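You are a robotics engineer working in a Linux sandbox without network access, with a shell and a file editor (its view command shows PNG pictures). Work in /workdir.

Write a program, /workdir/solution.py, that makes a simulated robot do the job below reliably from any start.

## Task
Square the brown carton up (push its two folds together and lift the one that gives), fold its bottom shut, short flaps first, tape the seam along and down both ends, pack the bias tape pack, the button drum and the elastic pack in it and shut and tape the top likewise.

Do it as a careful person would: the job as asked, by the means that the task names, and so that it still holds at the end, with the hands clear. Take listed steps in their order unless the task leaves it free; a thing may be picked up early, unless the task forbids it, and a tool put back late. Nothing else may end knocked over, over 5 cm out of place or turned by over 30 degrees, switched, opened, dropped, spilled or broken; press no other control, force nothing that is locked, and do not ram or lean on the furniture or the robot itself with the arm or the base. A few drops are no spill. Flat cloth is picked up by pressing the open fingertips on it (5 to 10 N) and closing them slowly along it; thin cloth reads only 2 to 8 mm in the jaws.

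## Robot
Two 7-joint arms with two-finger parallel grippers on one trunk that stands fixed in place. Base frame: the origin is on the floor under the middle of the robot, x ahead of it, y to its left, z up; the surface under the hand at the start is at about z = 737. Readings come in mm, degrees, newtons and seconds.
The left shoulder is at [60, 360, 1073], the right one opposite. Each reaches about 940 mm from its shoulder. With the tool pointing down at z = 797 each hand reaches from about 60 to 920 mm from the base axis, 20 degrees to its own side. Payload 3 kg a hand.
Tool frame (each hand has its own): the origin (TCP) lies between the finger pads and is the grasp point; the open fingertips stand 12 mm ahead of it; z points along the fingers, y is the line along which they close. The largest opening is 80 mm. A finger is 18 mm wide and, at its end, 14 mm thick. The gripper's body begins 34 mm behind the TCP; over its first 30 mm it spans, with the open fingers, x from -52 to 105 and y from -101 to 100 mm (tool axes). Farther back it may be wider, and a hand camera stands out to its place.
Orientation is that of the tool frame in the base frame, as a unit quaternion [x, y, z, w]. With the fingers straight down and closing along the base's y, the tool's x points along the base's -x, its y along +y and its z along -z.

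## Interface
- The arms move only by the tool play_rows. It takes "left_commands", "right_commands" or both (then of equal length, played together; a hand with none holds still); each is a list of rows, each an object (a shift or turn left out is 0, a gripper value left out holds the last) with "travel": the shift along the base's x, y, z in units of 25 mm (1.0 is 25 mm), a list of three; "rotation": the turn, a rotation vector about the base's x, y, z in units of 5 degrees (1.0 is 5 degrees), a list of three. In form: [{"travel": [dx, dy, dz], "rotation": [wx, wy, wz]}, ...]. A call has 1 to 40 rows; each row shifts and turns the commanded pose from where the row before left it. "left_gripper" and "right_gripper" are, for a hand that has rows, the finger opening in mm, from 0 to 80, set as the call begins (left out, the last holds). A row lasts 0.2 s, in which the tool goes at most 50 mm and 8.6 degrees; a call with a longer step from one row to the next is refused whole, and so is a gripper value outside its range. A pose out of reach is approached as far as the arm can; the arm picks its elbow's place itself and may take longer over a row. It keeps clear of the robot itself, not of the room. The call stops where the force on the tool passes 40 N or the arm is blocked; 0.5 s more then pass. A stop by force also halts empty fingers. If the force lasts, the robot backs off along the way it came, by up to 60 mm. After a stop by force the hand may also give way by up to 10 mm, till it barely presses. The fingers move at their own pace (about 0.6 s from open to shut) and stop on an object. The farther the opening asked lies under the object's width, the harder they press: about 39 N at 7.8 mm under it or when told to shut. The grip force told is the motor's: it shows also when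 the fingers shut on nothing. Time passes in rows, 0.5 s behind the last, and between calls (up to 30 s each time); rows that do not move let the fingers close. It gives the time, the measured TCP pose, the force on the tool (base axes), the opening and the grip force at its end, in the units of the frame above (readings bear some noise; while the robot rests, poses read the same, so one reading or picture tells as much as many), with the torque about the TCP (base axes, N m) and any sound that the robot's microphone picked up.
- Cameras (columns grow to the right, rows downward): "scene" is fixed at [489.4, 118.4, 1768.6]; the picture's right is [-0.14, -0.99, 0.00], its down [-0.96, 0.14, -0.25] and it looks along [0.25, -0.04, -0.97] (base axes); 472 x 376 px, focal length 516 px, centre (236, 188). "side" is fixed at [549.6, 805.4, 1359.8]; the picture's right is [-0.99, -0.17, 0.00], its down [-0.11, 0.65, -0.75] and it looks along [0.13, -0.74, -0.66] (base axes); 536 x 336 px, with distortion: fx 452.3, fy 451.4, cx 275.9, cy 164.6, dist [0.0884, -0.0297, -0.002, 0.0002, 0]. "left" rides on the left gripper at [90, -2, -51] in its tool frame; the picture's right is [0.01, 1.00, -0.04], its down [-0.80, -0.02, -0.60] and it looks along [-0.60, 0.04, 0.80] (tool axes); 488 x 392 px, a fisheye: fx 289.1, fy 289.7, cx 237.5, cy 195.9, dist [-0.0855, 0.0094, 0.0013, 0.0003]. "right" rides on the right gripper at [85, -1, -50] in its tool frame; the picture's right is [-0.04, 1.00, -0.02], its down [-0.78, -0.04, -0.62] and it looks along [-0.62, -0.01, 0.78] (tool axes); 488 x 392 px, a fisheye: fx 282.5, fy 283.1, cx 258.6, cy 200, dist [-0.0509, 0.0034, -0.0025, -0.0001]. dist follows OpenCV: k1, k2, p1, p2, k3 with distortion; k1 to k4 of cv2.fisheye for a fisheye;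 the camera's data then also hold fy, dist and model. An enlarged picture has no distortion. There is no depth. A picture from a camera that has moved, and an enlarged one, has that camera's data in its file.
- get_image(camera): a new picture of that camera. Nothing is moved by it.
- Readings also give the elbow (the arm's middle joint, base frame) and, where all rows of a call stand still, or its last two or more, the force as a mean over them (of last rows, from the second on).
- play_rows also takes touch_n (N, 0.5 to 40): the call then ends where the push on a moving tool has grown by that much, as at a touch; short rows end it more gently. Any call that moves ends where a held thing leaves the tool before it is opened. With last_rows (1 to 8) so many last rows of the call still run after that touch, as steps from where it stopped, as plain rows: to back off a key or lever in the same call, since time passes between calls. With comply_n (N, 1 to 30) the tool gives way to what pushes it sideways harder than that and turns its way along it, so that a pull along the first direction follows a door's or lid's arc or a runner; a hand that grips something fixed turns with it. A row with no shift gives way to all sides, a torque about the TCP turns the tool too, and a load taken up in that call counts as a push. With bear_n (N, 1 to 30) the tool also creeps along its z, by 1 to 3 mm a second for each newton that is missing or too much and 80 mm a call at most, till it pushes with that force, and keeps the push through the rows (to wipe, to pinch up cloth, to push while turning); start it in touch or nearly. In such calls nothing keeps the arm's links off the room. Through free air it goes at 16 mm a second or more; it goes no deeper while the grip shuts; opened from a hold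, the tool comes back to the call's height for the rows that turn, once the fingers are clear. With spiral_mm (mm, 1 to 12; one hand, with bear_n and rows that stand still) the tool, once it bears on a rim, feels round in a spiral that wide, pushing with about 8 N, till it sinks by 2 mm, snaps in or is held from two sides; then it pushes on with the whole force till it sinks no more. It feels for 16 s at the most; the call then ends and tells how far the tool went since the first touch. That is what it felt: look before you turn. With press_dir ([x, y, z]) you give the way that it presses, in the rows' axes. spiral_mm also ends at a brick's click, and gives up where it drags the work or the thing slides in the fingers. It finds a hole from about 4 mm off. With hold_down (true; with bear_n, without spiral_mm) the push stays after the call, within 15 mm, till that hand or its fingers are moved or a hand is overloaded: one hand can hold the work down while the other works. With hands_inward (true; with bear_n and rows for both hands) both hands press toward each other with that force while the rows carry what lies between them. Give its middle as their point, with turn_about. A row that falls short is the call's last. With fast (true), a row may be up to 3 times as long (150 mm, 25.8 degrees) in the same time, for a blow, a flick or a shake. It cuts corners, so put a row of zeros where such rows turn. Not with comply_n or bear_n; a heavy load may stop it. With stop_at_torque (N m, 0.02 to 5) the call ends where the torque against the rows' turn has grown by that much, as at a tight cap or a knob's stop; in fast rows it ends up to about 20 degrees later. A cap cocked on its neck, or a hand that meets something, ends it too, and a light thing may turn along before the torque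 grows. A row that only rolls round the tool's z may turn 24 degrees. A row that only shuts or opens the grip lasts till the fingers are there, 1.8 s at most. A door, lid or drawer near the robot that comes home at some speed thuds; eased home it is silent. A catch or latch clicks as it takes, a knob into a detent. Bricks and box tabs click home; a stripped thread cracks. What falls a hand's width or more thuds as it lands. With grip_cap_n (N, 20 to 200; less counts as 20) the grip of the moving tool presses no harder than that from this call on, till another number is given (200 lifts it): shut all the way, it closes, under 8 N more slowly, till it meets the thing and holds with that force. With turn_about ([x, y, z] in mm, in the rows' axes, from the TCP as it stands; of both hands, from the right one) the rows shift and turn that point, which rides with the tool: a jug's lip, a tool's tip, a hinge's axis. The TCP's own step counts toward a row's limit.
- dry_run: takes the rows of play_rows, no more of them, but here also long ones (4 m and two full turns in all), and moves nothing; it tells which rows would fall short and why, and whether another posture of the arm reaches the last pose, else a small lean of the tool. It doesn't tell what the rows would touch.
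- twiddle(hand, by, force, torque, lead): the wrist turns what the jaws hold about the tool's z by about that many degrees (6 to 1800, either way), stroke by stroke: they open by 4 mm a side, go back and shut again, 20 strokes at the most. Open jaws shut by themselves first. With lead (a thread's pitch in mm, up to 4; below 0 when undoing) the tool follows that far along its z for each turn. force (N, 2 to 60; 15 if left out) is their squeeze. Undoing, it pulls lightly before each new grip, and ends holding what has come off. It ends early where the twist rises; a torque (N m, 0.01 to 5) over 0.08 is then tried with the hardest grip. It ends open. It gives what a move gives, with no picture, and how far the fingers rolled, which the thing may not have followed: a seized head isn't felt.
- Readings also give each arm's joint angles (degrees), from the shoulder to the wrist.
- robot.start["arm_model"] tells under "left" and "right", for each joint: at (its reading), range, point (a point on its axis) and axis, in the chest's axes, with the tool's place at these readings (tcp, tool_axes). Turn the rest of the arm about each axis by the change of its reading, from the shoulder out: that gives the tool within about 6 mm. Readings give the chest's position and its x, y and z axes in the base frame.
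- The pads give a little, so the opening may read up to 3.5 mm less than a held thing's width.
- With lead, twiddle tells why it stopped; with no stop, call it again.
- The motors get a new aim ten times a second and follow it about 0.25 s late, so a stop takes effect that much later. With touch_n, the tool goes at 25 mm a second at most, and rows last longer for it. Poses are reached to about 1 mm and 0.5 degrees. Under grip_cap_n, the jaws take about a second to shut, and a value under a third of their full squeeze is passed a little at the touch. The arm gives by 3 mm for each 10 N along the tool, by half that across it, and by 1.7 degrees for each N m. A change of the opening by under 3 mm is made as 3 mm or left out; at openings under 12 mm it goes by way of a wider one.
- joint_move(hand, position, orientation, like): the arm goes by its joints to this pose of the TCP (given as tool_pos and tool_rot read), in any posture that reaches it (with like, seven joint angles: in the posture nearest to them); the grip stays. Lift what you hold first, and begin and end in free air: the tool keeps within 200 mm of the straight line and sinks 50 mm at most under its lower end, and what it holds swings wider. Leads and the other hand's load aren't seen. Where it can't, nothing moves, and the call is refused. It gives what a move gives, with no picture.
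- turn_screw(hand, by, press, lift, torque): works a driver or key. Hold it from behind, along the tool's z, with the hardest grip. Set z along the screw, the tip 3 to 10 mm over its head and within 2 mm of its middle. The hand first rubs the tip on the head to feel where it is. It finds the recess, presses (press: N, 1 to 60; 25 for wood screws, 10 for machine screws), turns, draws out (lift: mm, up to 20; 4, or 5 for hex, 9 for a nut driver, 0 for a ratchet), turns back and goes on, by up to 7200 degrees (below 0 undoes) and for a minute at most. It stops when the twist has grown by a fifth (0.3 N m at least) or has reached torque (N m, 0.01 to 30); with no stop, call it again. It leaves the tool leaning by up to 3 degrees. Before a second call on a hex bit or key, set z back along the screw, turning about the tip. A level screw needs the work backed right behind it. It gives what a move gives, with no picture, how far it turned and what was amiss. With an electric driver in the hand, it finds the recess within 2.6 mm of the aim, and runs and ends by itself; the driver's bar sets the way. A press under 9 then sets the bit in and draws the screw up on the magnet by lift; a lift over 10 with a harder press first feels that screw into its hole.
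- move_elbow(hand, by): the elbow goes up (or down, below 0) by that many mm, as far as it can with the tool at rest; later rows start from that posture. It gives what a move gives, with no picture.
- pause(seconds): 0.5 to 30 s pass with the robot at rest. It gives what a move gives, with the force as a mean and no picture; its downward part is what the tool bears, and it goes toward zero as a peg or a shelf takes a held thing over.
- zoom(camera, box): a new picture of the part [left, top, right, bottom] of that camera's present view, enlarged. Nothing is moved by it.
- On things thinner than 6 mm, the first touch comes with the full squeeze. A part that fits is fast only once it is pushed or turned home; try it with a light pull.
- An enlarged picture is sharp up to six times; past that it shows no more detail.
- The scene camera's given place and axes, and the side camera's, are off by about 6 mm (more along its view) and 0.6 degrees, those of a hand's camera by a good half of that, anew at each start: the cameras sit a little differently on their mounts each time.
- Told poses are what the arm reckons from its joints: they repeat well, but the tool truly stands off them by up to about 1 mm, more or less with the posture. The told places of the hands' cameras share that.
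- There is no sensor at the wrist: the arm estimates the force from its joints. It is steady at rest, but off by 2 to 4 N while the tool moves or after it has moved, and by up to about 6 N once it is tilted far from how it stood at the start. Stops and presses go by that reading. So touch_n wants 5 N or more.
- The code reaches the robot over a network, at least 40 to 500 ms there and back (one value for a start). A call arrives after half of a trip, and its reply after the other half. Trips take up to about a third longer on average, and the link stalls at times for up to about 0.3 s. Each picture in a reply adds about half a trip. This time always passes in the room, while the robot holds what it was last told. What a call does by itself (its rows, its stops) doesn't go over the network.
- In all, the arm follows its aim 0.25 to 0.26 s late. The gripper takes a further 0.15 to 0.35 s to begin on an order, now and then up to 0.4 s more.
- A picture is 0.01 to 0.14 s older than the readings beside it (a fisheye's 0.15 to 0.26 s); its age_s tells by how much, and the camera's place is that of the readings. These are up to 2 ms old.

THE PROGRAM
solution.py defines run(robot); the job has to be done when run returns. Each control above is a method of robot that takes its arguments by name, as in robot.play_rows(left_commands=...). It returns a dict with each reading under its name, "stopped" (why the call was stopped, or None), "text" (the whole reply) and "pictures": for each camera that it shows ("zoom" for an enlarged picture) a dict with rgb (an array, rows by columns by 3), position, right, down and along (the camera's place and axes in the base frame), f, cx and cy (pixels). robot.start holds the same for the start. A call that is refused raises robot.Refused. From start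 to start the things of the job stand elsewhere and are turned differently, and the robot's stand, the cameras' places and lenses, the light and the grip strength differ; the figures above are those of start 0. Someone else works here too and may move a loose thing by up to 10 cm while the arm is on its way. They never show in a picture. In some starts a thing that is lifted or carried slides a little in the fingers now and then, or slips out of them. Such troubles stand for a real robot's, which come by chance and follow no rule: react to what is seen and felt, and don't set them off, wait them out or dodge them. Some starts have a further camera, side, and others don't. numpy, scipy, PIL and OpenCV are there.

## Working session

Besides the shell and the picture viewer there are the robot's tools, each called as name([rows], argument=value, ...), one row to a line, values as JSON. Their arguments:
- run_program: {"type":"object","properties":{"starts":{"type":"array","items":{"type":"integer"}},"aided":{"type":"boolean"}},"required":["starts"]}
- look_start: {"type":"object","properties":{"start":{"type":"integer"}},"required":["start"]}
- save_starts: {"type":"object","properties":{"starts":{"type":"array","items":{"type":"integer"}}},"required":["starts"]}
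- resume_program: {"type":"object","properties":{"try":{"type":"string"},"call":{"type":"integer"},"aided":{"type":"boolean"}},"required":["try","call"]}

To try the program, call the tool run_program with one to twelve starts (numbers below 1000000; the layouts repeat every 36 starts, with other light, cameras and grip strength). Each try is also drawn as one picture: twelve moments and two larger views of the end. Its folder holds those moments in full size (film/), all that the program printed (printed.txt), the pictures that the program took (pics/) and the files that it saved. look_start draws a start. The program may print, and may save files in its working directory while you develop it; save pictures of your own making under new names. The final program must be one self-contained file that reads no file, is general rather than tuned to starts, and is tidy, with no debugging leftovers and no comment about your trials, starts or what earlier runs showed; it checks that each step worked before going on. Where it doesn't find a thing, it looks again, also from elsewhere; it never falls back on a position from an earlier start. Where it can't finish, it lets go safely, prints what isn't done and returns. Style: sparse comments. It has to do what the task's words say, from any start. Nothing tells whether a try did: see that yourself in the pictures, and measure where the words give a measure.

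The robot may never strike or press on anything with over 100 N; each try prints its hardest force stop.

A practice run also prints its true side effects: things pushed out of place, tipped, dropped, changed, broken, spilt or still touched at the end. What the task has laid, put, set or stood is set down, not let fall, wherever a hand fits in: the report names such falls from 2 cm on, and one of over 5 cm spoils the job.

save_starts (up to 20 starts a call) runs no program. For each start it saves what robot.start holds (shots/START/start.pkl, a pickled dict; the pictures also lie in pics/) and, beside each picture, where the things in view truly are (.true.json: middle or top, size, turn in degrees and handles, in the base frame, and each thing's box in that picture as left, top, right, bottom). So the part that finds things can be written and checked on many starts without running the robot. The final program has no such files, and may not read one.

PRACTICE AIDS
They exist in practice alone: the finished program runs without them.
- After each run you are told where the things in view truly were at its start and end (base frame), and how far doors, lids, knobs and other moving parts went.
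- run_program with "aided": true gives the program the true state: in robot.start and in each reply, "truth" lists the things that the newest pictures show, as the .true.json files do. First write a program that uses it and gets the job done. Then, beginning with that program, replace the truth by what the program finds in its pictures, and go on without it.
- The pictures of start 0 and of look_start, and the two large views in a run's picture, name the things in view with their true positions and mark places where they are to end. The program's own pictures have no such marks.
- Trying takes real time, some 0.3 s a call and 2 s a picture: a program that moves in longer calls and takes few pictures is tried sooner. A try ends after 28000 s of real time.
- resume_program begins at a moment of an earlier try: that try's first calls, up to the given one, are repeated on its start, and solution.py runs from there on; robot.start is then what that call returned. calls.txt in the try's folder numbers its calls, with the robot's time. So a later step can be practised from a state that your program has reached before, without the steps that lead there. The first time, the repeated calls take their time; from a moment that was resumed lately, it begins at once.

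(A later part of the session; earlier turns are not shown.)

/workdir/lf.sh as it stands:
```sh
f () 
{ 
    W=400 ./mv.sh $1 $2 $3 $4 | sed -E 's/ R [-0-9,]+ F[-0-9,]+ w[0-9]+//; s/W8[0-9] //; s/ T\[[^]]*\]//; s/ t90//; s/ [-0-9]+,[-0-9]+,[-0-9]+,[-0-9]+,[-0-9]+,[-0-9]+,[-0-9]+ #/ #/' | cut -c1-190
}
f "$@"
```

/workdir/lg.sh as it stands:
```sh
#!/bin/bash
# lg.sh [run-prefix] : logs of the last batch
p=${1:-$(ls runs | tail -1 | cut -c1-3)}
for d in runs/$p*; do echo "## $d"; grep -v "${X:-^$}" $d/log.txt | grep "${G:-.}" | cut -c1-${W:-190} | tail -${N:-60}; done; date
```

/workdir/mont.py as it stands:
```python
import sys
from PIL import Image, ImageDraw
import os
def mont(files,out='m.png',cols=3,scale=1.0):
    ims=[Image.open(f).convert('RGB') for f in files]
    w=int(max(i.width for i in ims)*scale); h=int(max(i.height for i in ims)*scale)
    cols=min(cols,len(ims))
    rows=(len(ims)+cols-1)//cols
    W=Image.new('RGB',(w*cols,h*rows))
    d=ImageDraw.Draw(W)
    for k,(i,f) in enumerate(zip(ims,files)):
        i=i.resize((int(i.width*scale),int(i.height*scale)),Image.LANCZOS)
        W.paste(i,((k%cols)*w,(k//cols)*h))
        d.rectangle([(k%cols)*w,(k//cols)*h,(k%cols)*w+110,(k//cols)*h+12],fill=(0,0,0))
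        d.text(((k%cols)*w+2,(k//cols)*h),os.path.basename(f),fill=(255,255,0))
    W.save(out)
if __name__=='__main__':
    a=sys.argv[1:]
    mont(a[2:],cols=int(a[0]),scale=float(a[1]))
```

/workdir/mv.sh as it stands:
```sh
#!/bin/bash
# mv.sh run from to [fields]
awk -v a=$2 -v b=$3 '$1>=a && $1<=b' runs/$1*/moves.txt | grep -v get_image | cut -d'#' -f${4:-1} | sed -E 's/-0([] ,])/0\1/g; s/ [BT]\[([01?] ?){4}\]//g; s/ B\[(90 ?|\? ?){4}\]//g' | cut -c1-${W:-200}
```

```bash
cd /workdir && cat src/55_fold.py; cat build.py; cat exp/fglog.py exp/ends.py; ls runs/087_start44
```

```text
    def flap(self, side, along, angle, radius, off=0):
        """A point off the outer face of a flap that is turned inward by this angle, and that face's normal."""
        box = self.box
        out = {'left': -box.u, 'right': box.u, 'near': -box.v, 'far': box.v}[side]
        crease = box(0, along, 0) + 112 * out if side in HANDS else box(along, 0, 4) + 77 * out
        normal = out * cos(angle) + Z * sin(angle)
        return crease + (Z * cos(angle) - out * sin(angle)) * radius + normal * (2 + off), normal

    def raised(self, pose, height=300):
        return vec(*pose[0][:2], max(pose[0][2], self.table + height)), pose[1]

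    def pinch(self, hand):
        if not 1.5 < self.rig.grip(hand, 0, grip_cap_n=200) < 7:
            self.rig.grip(hand, 40)
            raise Failed('the fingers missed the flap')

    def fold_short_flaps(self, far_angle):
        """Fold each short flap against the other hand, and tip the far long flap over them so that they stay down."""
        rig, box = self.rig, self.box
        level, steep = aim(box.u * cos(12) - Z * sin(12), Z), aim(-Z, -box.v)

        def left(angle, radius, off=0):
            return self.flap('left', -38, angle, radius, off)[0] - level @ vec(-9, 0, 12), level

        def right(angle, radius, off=0):
            return self.flap('right', -38, angle, radius, off)[0] + box.u * 33.5 + Z * TIP, steep

        def end(angle, along=-93, off=0):
            point, normal = self.flap('far', along, angle, 58, off - 2)
            return point, rot(normal, 10) @ aim(box.u, np.cross(box.u, normal))

        def far(angle, off=0):
            return touching(*self.flap('far', 70, angle, 44 / sin(angle), off), steep, 80)

        self.travel([self.raised(left(0, 0, 90), 320), self.raised(right(0, 0, 90), 320)])
        rig.both((left(0, 0, 40), right(0, 62, 40)), (left(0, 0, 10), right(0, 62, 12)), opening=(0, 40), step=25)
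        rig.both(*((left(0, 0, 3), right(*p)) for p in ((0, 62), (15, 60), (30, 58), (45, 58), (60, 60), (75, 62), (90, 62, -5))), step=8)
        rig.move('left', left(0, 10, 14), left(0, 62, 14), step=20)
        rig.move('left', *(left(*p) for p in ((0, 62), (15, 59), (30, 56), (45, 50), (60, 42), (75, 36), (90, 33, -10))), step=8)
        rig.move('right', (box(80, -38, 19), steep), (box(35, -38, 20), steep), step=8)
        rig.grip('right', 80)
        rig.move('right', (box(0, -38, 22), steep), (box(0, -38, 12.5), steep), step=8)
        if rig.force('right')[2] > 20:
            raise Failed('the short flaps do not go down')
        rig.move('left', (box(-100, -38, 30), level), (box(-170, -38, 45), level), step=15)
        rig.move('left', end(far_angle, -160), opening=64)
        rig.move('left', end(far_angle), step=12)
        self.pinch('left')
        rig.move('left', *map(end, np.linspace(far_angle, 60, 10)[1:]), turn=6)
        rig.move('right', (box(0, -38, 72), steep), (box(70, 42, 72), steep), far(60, 2), step=18)
        rig.move('left', end(60, off=7), opening=22, still=3)
        rig.move('left', end(60, -160, 7), step=15)
        rig.move('right', far(75), far(90), far(90, -6), step=6, still=2)
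        rig.move('left', self.raised(end(0, -260)))
        if far_angle:
            self.press_far_flap(-92)
        rig.move('right', (box(70, 36, 60), steep), (box(95, 36, 104), steep), step=20)
        self.take_near_flap()

    def on_far_flap(self, along, radius, off):
        box = self.box
        return touching(*self.flap('far', along, 90, radius, off), aim(box.u * 0.14 - box.v * sin(35) - Z * cos(35), -box.u))

    def press_far_flap(self, along):
        rig, on = self.rig, self.on_far_flap
        rig.swing('left', self.raised(on(along - 78, 0, 0)))
        rig.move('left', on(along - 18, 20, 95), on(along, 28, 78), opening=0)
        rig.move('left', on(along, 45, -6), step=4)

    def take_near_flap(self):
        turn = aim(-Z, self.box.u)
        self.rig.move('right', (self.box(78, -77, 106), turn), opening=44)
        self.rig.move('right', (self.box(78, -77, 66), turn), step=10)
        self.pinch('right')

    def tow(self, goal, hands=('right',)):
        """Slide the carton to another place by the flap that the right hand holds."""
        start, end = self.box.state, goal.at(self.box.origin[2]).state
        end[2] = start[2] + wrap(end[2] - start[2])
        frames = [Frame(*s) for s in np.linspace(start, end, 9)[1:]]
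        held = {h: (self.box.local(self.rig.aims[h][0]), self.box.axes.T @ self.rig.aims[h][1]) for h in hands}
        self.rig.go(**{h: [(f.place(pos), f.axes @ turn) for f in frames] for h, (pos, turn) in held.items()}, turn=6.5)
        if self.rig.width('right') < 1.5:
            raise Slipped('the flap slipped from the fingers')
        self.box = frames[-1]

    def fold_long_flaps(self, far_held):
        """Turn the carton lengthwise and shut it; the right hand stays on the seam."""
        self.tow(self.tape_at, HANDS if far_held else ['right'])
        rig, box = self.rig, self.box
        aslant = unit(box.u - box.v)

        def near(angle, off=0):
            turn = aim(-aslant * sin(30) - Z * cos(30), aslant)
            return touching(*self.flap('near', 17, angle, 58 - angle / 9, off), turn, 80, -box.v)

        if far_held:
            rig.move('left', self.on_far_flap(-92, 45, 3), self.on_far_flap(-40, 45, 3), self.on_far_flap(-42, 45, -7), step=6)
        else:
            self.press_far_flap(-42)
        rig.grip('right', 80)
        rig.move('right', near(0, 15))
        rig.move('right', *map(near, range(0, 81, 20)), near(90, -9), step=8)
        if rig.pose('right')[0][2] > near(90, 6)[0][2]:
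            raise Failed('the long flaps do not lie flat')
        rig.nudge('left', 40 * (box.v + Z), step=15)

    def shove(self, goal):
        """Push the shut carton away along its seam, as far as a goal."""
        rig, box = self.rig, self.box
        way = box.local(goal.origin)[0]
        if way < 20:
            return

        def behind(u, w):
            return box(u - 123, 0, w), down(box.yaw)

        rig.go([(self.within_reach('left', box(way, 300, 130)), rig.aims['left'][1])], [behind(-22, 110), behind(-22, 45)], opening=80)
        rig.move('right', behind(-22, -14), behind(way, -14), behind(way - 12, -14), step=9)
        rig.move('right', behind(way - 12, 110))
        self.box = Frame(*box(way, 0, 0)[:2], *box.state[2:])

    def turn_over(self):
        """Tip the carton over twice between both hands, end over end."""
        self.shove(self.turn_at)
        self.see_box(self.box, self.box.yaw)
        rig, start, foot = self.rig, self.box.at(self.table), self.turn_at.at(self.table)

        def clamp(u, w, roll, gap=-6, pitch=0, at=foot):
            turns = [rot(at.u, s * pitch) @ aim(-s * at.v, rot(at.v, roll) @ Z) for s in (1, -1)]
            return [touching(at(u, s * (79 + gap), w), s * at.v, turn, 50) for s, turn in zip((1, -1), turns)]

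        self.travel(clamp(0, 300, -35, 90, at=start))
        rig.both(clamp(-45, 210, -35, 25, at=start), clamp(-45, 135, -35, 18, at=start), opening=50, step=30)
        self.squeeze(clamp(-45, 135, -35, at=start))
        rig.both(clamp(-45, 222, -35, at=start), clamp(25, 222, 55), clamp(25, 172, 55), step=18)
        rig.both(clamp(25, 158, 55), step=3)
        rig.both(clamp(25, 159, 55, 20), step=8)
        rig.both(clamp(-20, 159, -17, 20), clamp(-20, 159, -90, 20))
        self.squeeze(clamp(-20, 159, -90))
        rig.both(clamp(-20, 198, -90), clamp(45, 198, 0), clamp(45, 150, 0), clamp(45, 104, 0, pitch=14), step=18)
        rig.both(clamp(45, 87, 0, pitch=14), step=3)
        rig.both(clamp(45, 89, 0, 15, 14), step=8)
        rig.both(clamp(45, 200, 0, 30, 14), clamp(0, 300, 0, 90, 14))
        self.see_box(foot.at(self.table + RIM_UPRIGHT), foot.yaw)

    def open_wide(self):
        """Bend the far flap outward to let the hand's camera by, and turn the carton crosswise for packing."""
        rig, box = self.rig, self.box

        def inside(angle, off=0, radius=58):
            point, normal = self.flap('far', -25, -angle, radius, -4 - off)
            return touching(point, -normal, aim(-box.v * sin(10) - Z * cos(10), box.v))

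        rig.move('right', self.raised((box(78, -77, 0), aim(-Z, box.u)), 260))
        self.take_near_flap()
        rig.move('left', inside(0, 10, 150), inside(0, 10, 95), opening=60)
        rig.move('left', inside(0, 10), *map(inside, (20, 45, 70, 90, 110, 130, 110, 90, 70)), inside(60, 10, 100), step=9)
        rig.move('left', self.raised((self.fold_at(-235, 0, 0), down(-90))))
        self.tow(self.fold_at)
        rig.grip('right', 40)
        self.lift_hands()
        self.see_box(self.box, 0)
#!/usr/bin/env python3
"""build.py final | build.py dev [last] [run_dir step] [extra.py]"""
import sys,glob,py_compile,os,time
src='\n\n\n'.join(open(f).read().strip('\n') for f in sorted(glob.glob('/workdir/src/*.py')))+'\n'
src=src.replace('\n\n\n    def ','\n\n    def ')
a=sys.argv[1:]
if a[0]=='dev':
    ex=[x for x in a if x.endswith('.py')]; a=[x for x in a if x not in ex]
    last=int(a[1]) if len(a)>1 else 99; res=''
    if len(a)>2:
        f=glob.glob(f'/workdir/runs/{a[2]}*/state_{a[3]}_*.txt')[0]; res=open(f).read(); print('resume',f)
    src+=f"\nLAST={last}\nSPLIT={os.environ.get('SPLIT','').split()!r}\nLETGO={os.environ.get('LETGO',0)}\nRESUME={res!r}\nTRACE={os.environ.get('TRACE','fit_flat fit_tube fit_box find_gun fit_goods fit_gun_in_hand see_tape').split()!r}\n"+open('/workdir/dev.py').read()+''.join(open(x).read() for x in ex)
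open('/workdir/solution.py','w').write(src); py_compile.compile('/workdir/solution.py',doraise=True); print(time.ctime())

_data = []
_fg = find_fallen_gun
def find_fallen_gun(v, z):
    g, q = _fg(v, z)
    _data.append((z, v.pic, v.tone, v.eye)); pickle.dump(_data, open('gun.pkl', 'wb'))
    if 0.6 < q < 1: print('  see', len(_data) - 1, g.state[:3], g.rest, '%.2f' % q)
    return g, q
def _wrapm(name):
    f = getattr(Job, name)
    def g(self, *a):
        gun = a[0] if a else self.gun
        if _data: print('ACT', name, self.box.local(gun.origin)[:2].round(), round(gun.yaw), gun.rest)
        return f(self, *a)
    setattr(Job, name, g)
for _n in ('drag_gun', 'hoist_gun', 'grip_gun'): _wrapm(_n)

def extra(job):
    from PIL import Image
    rig, box = job.rig, job.box
    out = []
    rig.swing('left', (box(190, 0, 160), down(box.yaw - 180)))
    rig.move('left', (box(190, 0, 50), down(box.yaw - 180)))
    out.append(rig.look('left').pic['rgb'])
    rig.move('left', (box(190, 250, 200), down(box.yaw - 140)))
    rig.swing('right', (box(-165, 0, 160), down(box.yaw)))
    rig.move('right', (box(-165, 0, 50), down(box.yaw)))
    out.append(rig.look('right').pic['rgb'])
    Image.fromarray(np.hstack([np.asarray(o)[70:330, 130:380] for o in out])).save('ends.png')
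calls.txt
ends.png
film
film.png
log.txt
moves.txt
pics
printed.txt
solution.py
state_10_254.txt
state_11_276.txt
state_12_297.txt
state_13_323.txt
state_14_329.txt
state_15_392.txt
state_1_14.txt
state_2_39.txt
state_3_60.txt
state_4_73.txt
state_5_96.txt
state_6_104.txt
state_7_175.txt
state_8_201.txt
state_9_215.txt
```

```bash
cd /workdir && python3 mont.py 2 1 runs/087_start44/ends.png runs/087_start52/ends.png runs/087_start53/ends.png; X='done [0-9] \|done 1[0-3]' W=170 ./lg.sh 087
```

```text
## runs/087_start37
[135 274s] >> tape_far_end left hand out of reach, approached as far as the arm can: row 1
[342 698s] Taping stopped: the tape does not run along the seam
[362 741s] ACT grip_gun [-22. 296.] -15 plate
[391 792s] Taping stopped: the tape does not run along the seam
[411 836s] ACT grip_gun [-32. 302.] -15 plate
[440 888s] Taping stopped: the tape does not run along the seam
[460 930s] ACT grip_gun [-26. 299.] -15 plate
[489 981s] Taping stopped: the tape does not run along the seam
[509 1024s] ACT grip_gun [-27. 299.] -15 plate
[538 1075s] Taping stopped: the tape does not run along the seam
[538 1075s] FAILED 14 tape the top Failed('the seam could not be taped') W87 B[90 90 90 90] T[90 90 90 90] box 719,109,800 y157 t90 tape:1289
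## runs/087_start44
[227 507s] Packing the bias tape pack stopped: the fingers missed the bias tape pack
[392 873s] done 14 tape the top W88 B[90 ? 90 ?] T[90 90 90 90] front 404,37,788 y-168 t90 
[401 889s] END real 1631 s
## runs/087_start47
[221 513s] >> pick stopped in row 7 (right hand): the force on the tool passed its limit at 40 N 
[221 513s] Packing the bias tape pack stopped: the hand met something above the bias tape pack
[236 536s] Packing the bias tape pack stopped: the hand met something above the bias tape pack
[251 559s] Packing the bias tape pack stopped: the hand met something above the bias tape pack
[266 582s] Packing the bias tape pack stopped: the hand met something above the bias tape pack
[281 605s] Packing the bias tape pack stopped: the hand met something above the bias tape pack
[286 610s] FAILED 9 pack the bias tape pack Failed('the bias tape pack could not be packed') W88 B[90 90 90 90] T[0 0 -0 -64] box 470,100,797 y90 t90 pack:1399 < <lambda>
## runs/087_start52
[303 705s] >> grip_gun stopped in row 6 (left hand): the held thing left the tool
[304 706s] Taping stopped: stopped in row 6 (left hand): the held thing left the tool; the commanded pose is now the measured one
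[319 734s] ACT grip_gun [339. 337.] -6 plate
[325 749s] >> grip_gun stopped in row 5 (left hand): the held thing left the tool
[326 751s] Taping stopped: stopped in row 5 (left hand): the held thing left the tool; the commanded pose is now the measured one
[341 778s] ACT grip_gun [338. 339.] -8 plate
[395 895s] done 14 tape the top W87 B[90 90 90 ?] T[90 90 90 90] front 461,10,786 y-168 t90 
[404 913s] END real 1686 s
## runs/087_start53
[217 460s] >> lift_hands stopped in row 4 (right hand): the held thing left the tool
[217 460s] Packing the bias tape pack stopped: stopped in row 4 (right hand): the held thing left the tool; the commanded pose is now the measured one
[376 785s] >> return_gun stopped in row 26 (left hand): the held thing left the tool
[377 786s] Taping stopped: stopped in row 26 (left hand): the held thing left the tool; the commanded pose is now the measured one
[388 804s] ACT grip_gun [363. 259.] -8 plate
[395 819s] >> return_gun stopped in row 6 (left hand): the held thing left the tool
[396 820s] Taping stopped: stopped in row 6 (left hand): the held thing left the tool; the commanded pose is now the measured one
[407 838s] ACT grip_gun [369. 236.] 3 plate
[413 851s] >> grip_gun stopped in row 5 (left hand): the held thing left the tool
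[414 852s] Taping stopped: stopped in row 5 (left hand): the held thing left the tool; the commanded pose is now the measured one
[425 870s] ACT grip_gun [368. 226.] 6 plate
[438 897s] done 14 tape the top W87 B[90 ? 90 ?] T[90 90 90 90] front 402,47,797 y-167 t90 
[447 913s] END real 1757 s
## runs/087_start62
[60 118s] REFUSED stand_up joint_move it found no way there; nothing moved
[118 254s] >> grip_gun stopped in row 5 (left hand): the held thing left the tool
[119 255s] Taping stopped: stopped in row 5 (left hand): the held thing left the tool; the commanded pose is now the measured one
[133 279s] ACT grip_gun [246. 269.] 11 plate
[139 292s] >> grip_gun stopped in row 6 (left hand): the held thing left the tool
[140 294s] Taping stopped: stopped in row 6 (left hand): the held thing left the tool; the commanded pose is now the measured one
[154 316s] ACT grip_gun [228. 235.] 28 plate
[186 372s] >> tape_far_end left hand out of reach, approached as far as the arm can: row 1
[193 394s] >> roll left hand out of reach, approached as far as the arm can: row 6 (row 6: joint 7 at its end (1 is at the shoulder); short by 5.0 mm and 1.0 degrees)
[193 394s] Taping stopped: a pose is out of reach
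[195 397s] >> veer left hand out of reach, approached as far as the arm can: row 1 (row 1: joint 7 at its end (1 is at the shoulder); short by 10.0 mm and 1.0 degrees)
[195 397s] Taping stopped: a pose is out of reach
[197 400s] >> veer left hand out of reach, approached as far as the arm can: row 1 (row 1: joint 7 at its end (1 is at the shoulder); short by 16.0 mm and 0.0 degrees)
[197 400s] Taping stopped: a pose is out of reach
[197 400s] FAILED 6 tape the bottom Failed('the seam could not be taped') W88 B[90 90 90 90] T[? -0 -0 1] box 398,66,866 y18 t90 tape:1289
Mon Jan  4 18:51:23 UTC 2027
```

View /workdir/m.png

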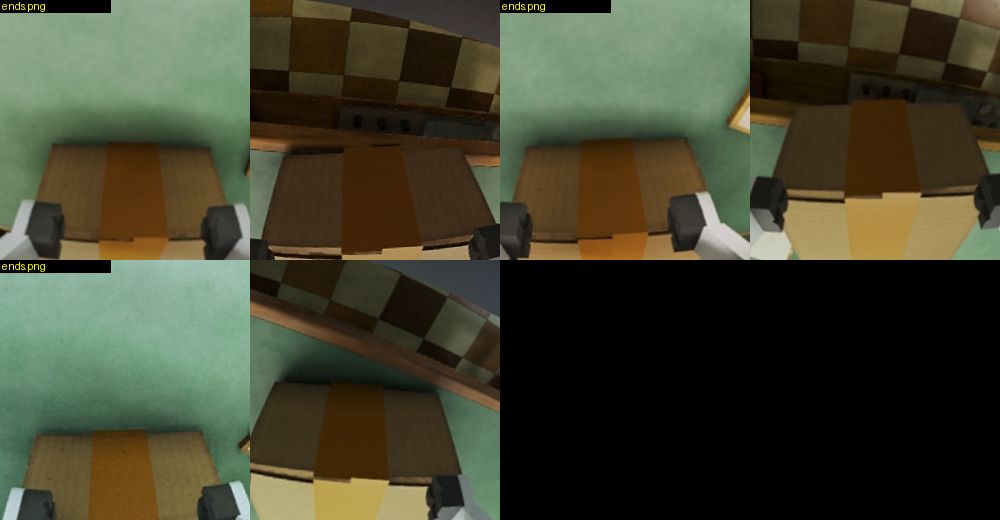

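```bash
cd /workdir && W=260 ./mv.sh 087_start37 322 344 1,3,4 | cut -c1-250; cat dev.py | head -80
```

```text
322 roll L 416,57,978 F-4,-2,-5 w23 R 608,109,867 F0,0,13 w80 W88 T[90 90 90 90] box 564,94,799 y-166 t90 heard: rip # tape 399,48,948 y-171 t90 | tape 570,77,766 y104 t0 | button 553,138,767 y-53 t0 | elastic 571,77,796 y-73 t0 # c-27,19,13 h61,-4,-
323 roll L 416,57,995 F-3,-1,-4 w23 R 608,109,867 F0,0,13 w80 W88 T[90 90 90 90] box 564,94,799 y-166 t90  # tape 399,48,965 y-175 t90 | tape 570,77,766 y104 t0 | button 553,138,767 y-53 t0 | elastic 571,77,796 y-73 t0 # c-27,19,13 h61,-4,-14 piv17 p
324 roll L 422,58,995 F-5,0,-4 w23 R 609,109,867 F2,0,12 w80 W88 T[90 90 90 90] box 564,94,799 y-166 t90 heard: rip # tape 405,49,964 y-169 t90 | tape 570,77,766 y104 t0 | button 553,138,767 y-54 t0 | elastic 571,77,796 y-73 t0 # c-28,19,13 h60,-6,-1
325 roll L 422,58,1013 F-4,-1,-5 w23 R 609,109,867 F1,0,12 w80 W88 T[90 90 90 90] box 564,94,799 y-166 t90 heard: rip # tape 405,49,982 y-170 t90 | tape 570,77,766 y104 t0 | button 553,138,767 y-54 t0 | elastic 571,77,796 y-73 t0 # c-28,20,14 h59,-5,
326 roll L 402,53,1045 F-2,1,-4 w22 R 609,109,867 F1,0,12 w80 W88 T[90 90 90 90] box 564,94,799 y-166 t90  # tape 387,45,1011 y20 t90 | tape 570,77,766 y104 t0 | button 553,138,767 y-54 t0 | elastic 571,77,796 y-73 t0 # c-31,17,13 h58,0,-13 piv17 pry
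329 roll L 410,56,1048 F-2,0,-4 w22 R 609,109,867 F1,-1,13 w80 W88 T[90 90 90 90] box 564,94,799 y-166 t90  # tape 396,48,1013 y21 t90 | tape 570,77,766 y104 t0 | button 553,138,767 y-54 t0 | elastic 571,77,796 y-73 t0 # c-31,17,14 h59,0,-14 piv17 pr
330 roll L 409,55,1033 F-5,-2,1 w22 R 609,109,866 F2,1,12 w80 W88 T[90 90 90 90] box 564,94,799 y-166 t90 heard: rip # tape 395,47,998 y22 t90 | tape 570,77,766 y104 t0 | button 553,138,767 y-54 t0 | elastic 571,77,796 y-73 t0 # c-31,17,14 h59,-1,-13
331 roll L 409,55,1030 F-5,-1,1 w22 R 609,109,866 F2,1,12 w80 W88 T[90 90 90 90] box 564,94,799 y-166 t90  # tape 394,47,995 y28 t90 | tape 570,77,766 y104 t0 | button 553,138,767 y-54 t0 | elastic 571,77,796 y-73 t0 # c-31,18,14 h58,-1,-13 piv17 pry
332 roll L 409,54,1026 F-4,-1,-1 w22 R 609,109,866 F2,1,12 w80 W88 T[90 90 90 90] box 564,94,799 y-166 t90 heard: rip # tape 394,47,992 y61 t89 | tape 570,77,766 y104 t0 | button 553,138,767 y-54 t0 | elastic 571,77,796 y-73 t0 # c-31,18,13 h59,-2,-1
333 roll L 409,55,1022 F-4,-1,-3 w23 R 609,109,866 F2,1,12 w80 W88 T[90 90 90 90] box 564,94,799 y-166 t90  # tape 393,47,988 y76 t89 | tape 570,77,766 y104 t0 | button 553,138,767 y-54 t0 | elastic 571,77,796 y-73 t0 # c-31,19,13 h58,-3,-13 piv16 pr
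334 roll L 409,55,1019 F-4,-1,-4 w23 R 609,109,866 F2,1,12 w80 W88 T[90 90 90 90] box 564,94,799 y-166 t90  # tape 393,47,985 y80 t89 | tape 570,77,766 y104 t0 | button 553,138,767 y-54 t0 | elastic 571,77,796 y-73 t0 # c-31,19,14 h59,-3,-13 piv17 pr
335 roll L 409,55,1017 F-4,0,-3 w23 R 609,109,866 F2,1,12 w80 W88 T[90 90 90 90] box 564,94,799 y-166 t90  # tape 393,47,983 y79 t89 | tape 570,77,766 y104 t0 | button 553,138,767 y-54 t0 | elastic 571,77,796 y-73 t0 # c-30,19,13 h58,-3,-14 piv17 pry
336 roll L 464,68,1012 F-7,-2,-5 w30 R 609,109,866 F2,1,12 w80 W88 T[90 90 90 90] box 564,94,799 y-166 t90 heard: rip # tape 439,57,981 y-171 t87 | tape 570,77,766 y104 t0 | button 553,138,767 y-54 t0 | elastic 571,77,796 y-73 t0 # c-28,28,13 h52,-19
337 tape_seam L 467,70,1013 F0,0,-4 w22 R 607,108,885 F-1,2,1 w80 W88 T[90 90 90 90] box 658,130,799 y-171 t90  # tape 453,65,970 y40 t88 | tape 668,114,766 y104 t0 | button 660,179,767 y-63 t0 | elastic 652,111,796 y-71 t0 # c-39,17,13 h50,0,-11 piv
338 tape_seam L 467,70,1013 F0,0,-4 w22 R 602,43,883 F1,-1,1 w80 W88 T[90 90 90 90] box 658,130,799 y-171 t90  # tape 453,65,970 y41 t88 | tape 668,114,766 y104 t0 | button 660,179,767 y-63 t0 | elastic 652,111,796 y-71 t0 # c-39,17,13 h50,-1,-11 piv
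339 tape_seam L 466,70,1013 F0,0,-5 w22 R 602,44,866 F-2,-1,8 w80 W88 T[90 90 90 90] box 658,130,799 y-171 t90  # tape 453,65,970 y41 t88 | tape 668,114,766 y104 t0 | button 660,179,767 y-63 t0 | elastic 652,111,796 y-71 t0 # c-40,17,13 h50,0,-12 piv
340 roll L 519,83,1013 F-4,-2,-5 w24 R 603,44,866 F0,0,8 w80 W88 T[90 90 90 90] box 660,130,799 y-171 t90  # tape 500,77,971 y160 t87 | tape 669,114,766 y104 t0 | button 661,179,767 y-63 t0 | elastic 653,111,796 y-72 t0 # c-39,21,13 h50,-6,-9 piv14 p
341 roll L 568,95,1013 F-7,-3,-5 w30 R 604,44,866 F3,2,7 w80 W88 T[90 90 90 90] box 662,130,799 y-172 t90  # tape 538,87,974 y179 t84 | tape 671,115,766 y103 t0 | button 664,180,767 y-64 t0 | elastic 655,112,796 y-72 t0 # c-36,32,11 h44,-17,-6 piv12 
342 roll L 625,111,1014 F-8,0,-3 w32 R 604,43,866 F3,1,6 w80 W88 T[90 90 90 90] box 705,116,799 y166 t90  # tape 590,107,979 y169 t76 | tape 708,97,766 y80 t0 | button 726,160,767 y-85 t0 | elastic 692,100,796 y-95 t0 # c-36,34,6 h42,-18,0 piv5 pry34
343 give_up_gun L 625,111,1014 F-8,0,-3 w32 R 604,43,866 F4,1,5 w80 W88 T[90 90 90 90] box 705,116,799 y166 t90  # tape 590,107,979 y169 t76 | tape 708,97,766 y80 t0 | button 726,160,767 y-85 t0 | elastic 692,100,796 y-95 t0 # c-36,34,6 h42,-18,0 piv
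344 veer L 626,112,1127 F-1,0,-6 w22 R 604,43,866 F3,0,5 w80 W88 T[90 90 90 90] box 704,115,799 y166 t90 heard: snap # tape 606,120,1078 y105 t72 | tape 708,97,766 y80 t0 | button 726,160,767 y-85 t0 | elastic 692,100,796 y-95 t0 # c-51,18,2 h43,0,3 


# ---- development wrapper ----
import builtins, pickle, base64, zlib, sys, traceback, time
np.set_printoptions(precision=1, suppress=True, linewidth=200)
_log = open('log.txt', 'w'); _moves = open('moves.txt', 'w')
def _g(v, p='%.0f'): return ','.join(p % x for x in v)
class Spy:
    def __init__(s, robot, n=0):
        s.r = robot; s.start = robot.start; s.Refused = robot.Refused; s.n = n; s.T = {}; s.t = 0; s.take(robot.start); s.rig = None
    def take(s, r):
        s.fresh = set(); s.t = r.get('time_s', s.t)
        for t in r.get('truth') or []: s.T[t['name']] = t; s.fresh.add(t['name'])
    def ang(s, n):
        n = 'brown carton ' + n
        return '%.0f' % s.T[n]['now'] if n in s.fresh else '?'
    def truth(s):
        if not s.fresh: return ''
        o = 'W%s B[%s] T[%s]' % (s.ang('left wall') if s.ang('left wall') != '?' else s.ang('right wall'), *[' '.join(s.ang('%s %s flap' % (a, e)) for a in ('left', 'right', 'front', 'back')) for e in ('bottom', 'top')])
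        c = s.T['brown carton'] if 'brown carton' in s.fresh else None
        if c:
            a = c['yaw']
            if c['tilt'] < 30: o += ' flat %s y%.0f t%.0f' % (_g(vec(*c['centre']) + 75 * vec(cos(a), sin(a), 0)), a, c['tilt'])
            elif 'brown carton back wall' in s.fresh: o += ' box %s y%.0f t%.0f' % (_g((vec(*c['centre']) + s.T['brown carton back wall']['centre']) / 2), a, c['tilt'])
            else: o += ' front %s y%.0f t%.0f' % (_g(c['centre']), a, c['tilt'])
        return o
    def things(s):
        return ' | '.join('%s %s y%.0f t%.0f' % (n.split()[-2], _g(s.T[n]['centre']), s.T[n]['yaw'], s.T[n]['tilt']) for n in ('red tape gun', *GOODS) if n in s.fresh)
    def inhand(s, r):
        if 'red tape gun' not in s.fresh or not 15 < r['left_grip_width'] < 40: return ''
        g = s.T['red tape gun']; P = vec(*r['left_tool_pos']); R = Rotation.from_quat(r['left_tool_rot']).as_matrix()
        c, h = (vec(*g['centre']) - P) @ R, (vec(*g['handles'][0]) - P) @ R
        return 'c%s h%s piv%.0f pry%.0f M%s' % (_g(c), _g(h), np.degrees(np.arctan2((c - h)[2], -(c - h)[0])), np.degrees(np.arcsin(unit(c - h)[1])), _g(vec(*r['left_ft_torque']) @ R * 100))
    def __getattr__(s, name):
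        def call(**k):
            f = sys._getframe(1)
            while f and not (isinstance(f.f_locals.get('self'), Job) and f.f_code.co_name not in ('insist', 'travel')): f = f.f_back
            where = f.f_code.co_name if f else ''
            try: r = getattr(s.r, name)(**k)
            except s.Refused as e:
                print('REFUSED', where, name, e); raise
            s.n += 1; s.take(r)
            if 'left_tool_pos' in r:
                hs = ' '.join('%s %s F%s w%.0f' % (h[0].upper(), _g(r[h + '_tool_pos']), _g(r[h + '_wrist_force']), r[h + '_grip_width']) for h in HANDS)
                extra = ' | '.join(l for l in r['text'].split('\n') if not l.startswith(('left_', 'right_', 'left joints', 'right joints', 'time_s', 'chest', 'stops so far', 'hardest', 'truth')))
                extra = extra.replace('the force on the tool changed by as much as was asked', 'touch').split('; the commanded')[0].split('(the readings')[0]
                if name != 'pause': builtins.print(s.n, where, hs, s.truth(), extra, '#', *[_g(r[h + '_joint angles']) for h in HANDS], '#', s.things(), '#', s.inhand(r), file=_moves, flush=True)
                if extra and name != 'pause' and not extra.rstrip().endswith(('touch', 'rip', 'snap')) and 'mean' not in extra: print('>>', where, extra)
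            else: builtins.print(s.n, where, name, k.get('camera'), file=_moves, flush=True)
            return {k: v for k, v in r.items() if k != 'truth'}
        return call
def print(*a): builtins.print('[%d %.0fs]' % (_spy.n, _spy.t), *a, file=_log, flush=True)
def _show(x):
    if isinstance(x, Frame): return '(%s)' % _g(x.state, '%.1f')
    if isinstance(x, (tuple, list)): return ' '.join(map(_show, x))
    if isinstance(x, np.ndarray) and x.ndim == 2: return _g(np.ptp(x, axis=0))
    if isinstance(x, float): return '%.2f' % x
    return str(x).replace('\n', '')
def _trace(name):
    f = globals()[name]
    def g(*a, **k):
        r = f(*a, **k); print('  ', name, *[x for x in a if isinstance(x, str)], _show(r), '~', _spy.things() if 'g' in name.split('_')[1][0] else _spy.truth()); return r
    globals()[name] = g
for _n in TRACE:
    if _n in globals(): _trace(_n)
_go = Rig.go
def _split(self, left=(), right=(), **k):
    f = sys._getframe(1)
    while f and f.f_code.co_name not in SPLIT: f = f.f_back
    n = max(len(left), len(right))
    if not f or n < 2: return _go(self, left, right, **k)
    for i in range(n):
        if _go(self, *[[p[min(i, len(p) - 1)]] if p else () for p in (left, right)], **k): return True
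        k.pop('opening', None)
    return False
Rig.go = _split
def _pack(x):
    if isinstance(x, (Frame, Bench, Arm, Rig, Job)): return ('@' + type(x).__name__, {k: _pack(v) for k, v in x.__dict__.items() if k not in ('robot', 'now')})
    if isinstance(x, dict): return {k: _pack(v) for k, v in x.items()}
    if isinstance(x, (list, tuple)): return type(x)(_pack(v) for v in x)
```

```bash
cd /workdir && bash lf.sh 087_start37 312 337 1,4 | sed -E 's/box [-0-9,]+ y-?[0-9]+//' ; echo; bash lf.sh 087_start37 112 134 1,4 | cut -c1-150; sed -n 80,140p dev.py
```

```text
312 grip_gun L 551,373,880 F0,1,-3 w22   # c-25,18,15 h62,0,-18 piv21 pry11 M25,21,13
313 roll L 557,326,975 F0,0,-5 w22   # c-27,18,15 h62,0,-18 piv20 pry11 M-13,56,4
316 roll L 517,196,974 F-1,2,-4 w22   # c-28,18,13 h62,0,-14 piv17 pry11 M23,31,-14
317 roll L 454,195,1064 F-1,-1,-6 w22   # c-27,17,13 h62,0,-14 piv17 pry10 M10,33,-8
320 roll L 382,48,978 F-2,-1,-4 w22   # c-27,17,13 h62,0,-14 piv17 pry10 M28,36,-11
321 roll L 409,55,978 F-4,0,-6 w22   # c-28,18,12 h61,-1,-14 piv16 pry11 M-12,57,-63
322 roll L 416,57,978 F-4,-2,-5 w23  heard: rip # c-27,19,13 h61,-4,-14 piv17 pry14 M0,74,-87
323 roll L 416,57,995 F-3,-1,-4 w23   # c-27,19,13 h61,-4,-14 piv17 pry14 M-48,55,-77
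324 roll L 422,58,995 F-5,0,-4 w23  heard: rip # c-28,19,13 h60,-6,-13 piv17 pry15 M-16,31,-98
325 roll L 422,58,1013 F-4,-1,-5 w23  heard: rip # c-28,20,14 h59,-5,-13 piv17 pry15 M-9,46,-69
326 roll L 402,53,1045 F-2,1,-4 w22   # c-31,17,13 h58,0,-13 piv17 pry10 M13,33,-20
329 roll L 410,56,1048 F-2,0,-4 w22   # c-31,17,14 h59,0,-14 piv17 pry10 M47,36,8
330 roll L 409,55,1033 F-5,-2,1 w22  heard: rip # c-31,17,14 h59,-1,-13 piv17 pry11 M9,41,-68
331 roll L 409,55,1030 F-5,-1,1 w22   # c-31,18,14 h58,-1,-13 piv17 pry11 M18,34,-69
332 roll L 409,54,1026 F-4,-1,-1 w22  heard: rip # c-31,18,13 h59,-2,-13 piv16 pry12 M9,34,-98
333 roll L 409,55,1022 F-4,-1,-3 w23   # c-31,19,13 h58,-3,-13 piv16 pry13 M30,36,-80
334 roll L 409,55,1019 F-4,-1,-4 w23   # c-31,19,14 h59,-3,-13 piv17 pry13 M4,56,-72
335 roll L 409,55,1017 F-4,0,-3 w23   # c-30,19,13 h58,-3,-14 piv17 pry13 M-7,29,-71
336 roll L 464,68,1012 F-7,-2,-5 w30  heard: rip # c-28,28,13 h52,-19,-10 piv16 pry30 M-10,77,-114
337 tape_seam L 467,70,1013 F0,0,-4 w22   # c-39,17,13 h50,0,-11 piv15 pry11 M21,45,-13

112 roll L 457,197,1135 F-1,0,-5 w22 box 558,94,873 y15  # c-27,18,12 h62,0,-14 piv16 pry11 M-1,39,-7
115 roll L 384,49,1050 F0,-1,-4 w22 box 558,94,873 y15  # c-28,17,12 h62,0,-14 piv16 pry10 M18,31,-26
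116 roll L 411,56,1049 F-4,0,-5 w23 box 558,94,873 y15 heard: rip # c-27,19,11 h62,-3,-15 piv16 pry14 M14,52,-84
117 roll L 411,56,1066 F-5,-1,-6 w23 box 558,94,873 y15  # c-27,19,12 h62,-4,-14 piv16 pry14 M-23,73,-61
118 roll L 418,58,1066 F-6,-1,-6 w24 box 558,94,873 y15 heard: rip # c-29,21,12 h60,-6,-12 piv16 pry16 M8,68,-86
119 roll L 418,58,1084 F-4,-1,-5 w24 box 558,94,873 y15  # c-28,20,12 h60,-6,-12 piv15 pry16 M-16,43,-82
120 roll L 425,60,1085 F-4,-1,-6 w24 box 558,94,873 y15 heard: rip # c-30,21,12 h58,-8,-11 piv15 pry18 M-17,50,-69
121 roll L 403,54,1116 F-1,0,-6 w22 box 558,94,873 y15  # c-35,17,12 h57,0,-10 piv13 pry10 M11,59,-14
124 roll L 412,57,1118 F-1,-1,-6 w22 box 558,94,873 y15  # c-34,18,12 h56,0,-10 piv13 pry10 M8,83,-22
125 roll L 412,56,1107 F-2,-1,11 w23 box 558,94,873 y15 heard: rip # c-34,14,12 h57,4,-10 piv14 pry6 M40,40,25
126 roll L 467,70,1105 F-3,-1,8 w24 box 558,94,873 y15 heard: rip, rip # c-35,14,11 h57,6,-10 piv13 pry5 M37,75,18
127 tape_seam L 467,70,1105 F-3,-1,7 w24 box 558,94,873 y15  # c-35,13,11 h57,6,-10 piv13 pry4 M36,88,19
128 tape_seam L 467,70,1105 F-2,-1,6 w24 box 558,93,873 y15  # c-35,13,11 h58,6,-10 piv13 pry4 M37,45,33
129 tape_seam L 467,70,1104 F-2,-1,6 w24 box 558,93,873 y15  # c-35,13,12 h58,7,-10 piv13 pry4 M37,50,33
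130 roll L 520,85,1104 F-2,0,7 w24 box 558,93,873 y15 heard: rip # c-35,13,12 h58,7,-10 piv13 pry3 M18,59,26
131 roll L 571,98,1106 F-3,-1,6 w24 box 559,93,873 y15 heard: rip # c-35,14,12 h57,6,-11 piv14 pry5 M49,63,17
132 roll L 628,113,1103 F-2,-1,-4 w23 box 559,93,873 y15 heard: rip # c-35,14,12 h57,5,-10 piv14 pry6 M50,58,18
    if isinstance(x, (list, tuple)): return type(x)(_pack(v) for v in x)
    if isinstance(x, View): return None
    if isinstance(x, np.ndarray) and x.size > 9999: return x.round().astype(np.float32)
    return x
def _unpack(x):
    if isinstance(x, tuple) and len(x) == 2 and isinstance(x[0], str) and x[0][:1] == '@':
        o = object.__new__(globals()[x[0][1:]]); o.__dict__.update(_unpack(x[1])); return o
    if isinstance(x, dict): return {k: _unpack(v) for k, v in x.items()}
    if isinstance(x, (list, tuple)): return type(x)(_unpack(v) for v in x)
    return x
def run(robot):
    global _spy
    if RESUME:
        first, n, state = pickle.loads(zlib.decompress(base64.b64decode(RESUME)))
        _spy = Spy(robot, n); old = _unpack(state); now = robot.start if 'left_tool_pos' in robot.start else _spy.pause(seconds=0.5)
        init = Rig.__init__; Rig.__init__ = lambda s, r: None; job = Job(_spy); job.__dict__.update(old.__dict__); job.rig.robot = _spy; job.rig.now = now
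        for h in HANDS:
            if norm(job.rig.aims[h][0] - job.rig.pose(h)[0]) > 12: print('DIVERGED', h, job.rig.aims[h][0], job.rig.pose(h)[0]); job.rig.aims[h] = job.rig.pose(h)
    else:
        first = 0; _spy = Spy(robot); job = Job(_spy)
    t0 = time.time()
    for i, (name, step) in list(enumerate(job.steps()))[first:LAST]:
        try: step()
        except Exception as e:
            print('FAILED', i, name, repr(e), _spy.truth(), ' < '.join('%s:%d' % (f.name, f.lineno) for f in traceback.extract_tb(e.__traceback__)[:0:-1]))
            for c in ('scene', 'left', 'right'): _spy.get_image(camera=c)
            if LETGO: job.let_go()
            return
        print('done', i, name, _spy.truth(), _show([job.lay_at, job.fold_at, job.tape_at]) if i == 0 else '')
        open('state_%d_%d.txt' % (i + 1, _spy.n), 'w').write(base64.b64encode(zlib.compress(pickle.dumps((i + 1, _spy.n, _pack(job))))).decode())
    try:
        if 'extra' in globals(): extra(job)
    except Exception: print(repr(sys.exc_info()[1]), [(f.name, f.lineno) for f in traceback.extract_tb(sys.exc_info()[2])])
    print('END real %.0f s' % (time.time() - t0))
```

```bash
cd /workdir && bash lf.sh 087_start37 368 392 1,4 | cut -c1-160; cat src/35_carton.py | sed -n 1,50p
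```

```text
368 grip_gun L 464,371,881 F-1,1,-4 w22 box 704,114,800 y166  # c-26,18,14 h62,0,-18 piv20 pry11 M32,17,41
369 lift_hands L 464,371,907 F0,0,-3 w22 box 704,114,800 y166  # c-26,17,14 h62,0,-18 piv20 pry10 M11,14,8
370 veer L 556,373,906 F-1,0,-3 w22 box 704,114,800 y166  # c-26,18,15 h61,1,-18 piv21 pry10 M23,5,-0
371 roll L 558,326,975 F-2,0,-6 w22 box 704,114,800 y166  # c-26,18,15 h61,0,-18 piv21 pry11 M5,51,12
374 roll L 519,196,975 F0,1,-4 w22 box 704,114,800 y166  # c-26,18,15 h61,0,-18 piv21 pry11 M-11,38,-11
375 roll L 457,196,1063 F0,0,-6 w22 box 704,114,800 y166  # c-26,17,14 h61,0,-19 piv21 pry11 M0,55,-16
378 roll L 410,56,1048 F0,-1,-4 w22 box 704,114,800 y166  # c-26,18,15 h61,-1,-18 piv21 pry11 M-7,23,-18
379 roll L 411,56,1031 F0,0,-4 w22 box 704,114,800 y166  # c-26,17,15 h61,0,-18 piv20 pry10 M-11,34,-9
380 roll L 411,56,1029 F0,0,-4 w22 box 704,114,800 y166  # c-26,17,15 h61,0,-18 piv20 pry10 M2,19,-13
381 roll L 411,56,1026 F0,0,-3 w22 box 704,114,800 y166  # c-27,17,15 h61,0,-18 piv20 pry10 M19,37,-9
382 roll L 410,55,1022 F0,-2,-3 w22 box 704,114,800 y166  # c-26,18,14 h61,-1,-18 piv20 pry11 M13,13,-33
383 roll L 411,56,1020 F1,-1,-4 w22 box 704,114,800 y166  # c-26,17,15 h62,-1,-19 piv21 pry11 M4,34,-30
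384 roll L 411,56,1016 F0,0,-3 w22 box 704,114,800 y166  # c-26,17,14 h61,0,-18 piv20 pry10 M17,50,-32
385 roll L 467,70,1012 F-2,-1,-4 w22 box 704,114,800 y166  # c-26,17,15 h61,0,-18 piv21 pry11 M37,48,-15
386 tape_seam L 467,70,1012 F-2,-1,-4 w22 box 704,114,800 y166  # c-26,17,15 h61,0,-19 piv21 pry11 M35,43,-22
387 tape_seam L 467,70,1012 F-2,-1,-4 w22 box 704,114,800 y166  # c-26,17,15 h61,0,-19 piv21 pry11 M35,43,-21
388 tape_seam L 467,70,1012 F-2,-1,-4 w22 box 704,114,800 y166  # c-26,17,15 h61,0,-19 piv21 pry11 M36,46,-21
389 roll L 519,84,1012 F-3,-1,-4 w22 box 704,115,800 y166  # c-26,17,14 h61,0,-19 piv21 pry11 M5,53,-47
390 roll L 570,97,1012 F-5,1,-3 w26 box 705,115,800 y166  # c-28,23,9 h60,-12,-3 piv8 pry21 M-21,44,-68
391 roll L 625,111,1014 F-8,0,-1 w29 box 719,106,800 y158  # c-30,27,8 h54,-18,4 piv2 pry28 M-19,23,-109
392 give_up_gun L 625,112,1014 F-8,0,-1 w29 box 719,106,800 y158  # c-30,27,7 h54,-17,5 piv1 pry28 M-19,23,-108
def tube(angle):
    """The corners of the carton lying on a long wall, opened by this angle, in the flat carton's frame."""
    low = block((-183.5 - 5 * sin(angle), 33.5 + 5 * sin(angle)), (-126.5, 126.5), (0, 7))
    return np.vstack([low, low + 150 * vec(cos(angle), 0, sin(angle))])


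def fit_tube(views, guess):
    """The frame of the lying carton and how far it is open."""
    state, quality = max((fit_solids(views, 'card', lambda s: [Frame(*s[:4]).place(tube(np.clip(s[4], 0, 130)))],
                                     (*guess.state, angle), (1, 1, 0.3, 0, 0.6), (30, 14, 6, 4))
                          for angle in (10, 75)), key=lambda f: f[1])
    return (Frame(*state[:4]), state[4]) if quality > 0.25 else (None, 0)


def fit_box(views, guess, table, spread=24):
    """The frame of the standing carton, from its foot and its upright edges, and how far it is out of square."""
    height = guess.origin[2] - table
    shape = block((-113.5, 113.5), (-78.5, 78.5), (-height, 0))

    def score(state, width):
        corners = Frame(*state[:4]).place(shape + np.outer(shape[:, 1], (sin(state[4]), cos(state[4]) - 1, 0)))
        total = 0
        for view in views:
            a, b = view.outline(corners)
            low = np.minimum(a[:, 2], b[:, 2]) < table + 1
            total += view.contrast('card', a[low], b[low], width)
        return total / len(views)

    steps, turns = np.arange(-spread, spread + 1, 24), np.arange(-spread // 3, spread // 3 + 1, 8)
    starts = [vec(*guess.state, 0) + vec(*shift, 0, 0) for shift in block(steps, steps, turns)]
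    state, _ = climb(score, max(starts, key=lambda s: score(s, 26)), (1, 1, 0.4, 0, 0), (20,))
    state, quality = climb(score, state, (1, 1, 0.4, 0, 0.6), (10, 5, 3))
    return (Frame(*state[:4]), state[4]) if quality > 0.3 else (None, 0)


class Bench:
    """The table's near edge and the room between the things on it; the carton counts as room."""

    def __init__(self, views, flat, gun):
        free = np.nan_to_num(from_above(views, 'table', flat.origin[2])).max(0) > 0.5
        free |= (abs(flat.local(PLAN))[..., :2] < (194, 136)).all(-1)
        free = ndimage.median_filter(free, 9)
        ys = np.flatnonzero(abs(PLAN[0, :, 1] - 100) < 340)[::6]
        x, y = PLAN[free[:, ys].argmax(0), ys, :2].T
        self.slope = np.median((x[10:] - x[:-10]) / (y[10:] - y[:-10]))
        self.edge = np.median(x - self.slope * y)
        free |= self.inset(PLAN) < 30
        self.free = ndimage.median_filter(free | (abs(gun.local(PLAN) - vec(40, 17, 0))[..., :2] < (165, 76)).all(-1), 9)
        self.measure(free & ~(abs(gun.local(PLAN) - X * 40)[..., :2] < (158, 22)).all(-1))
```

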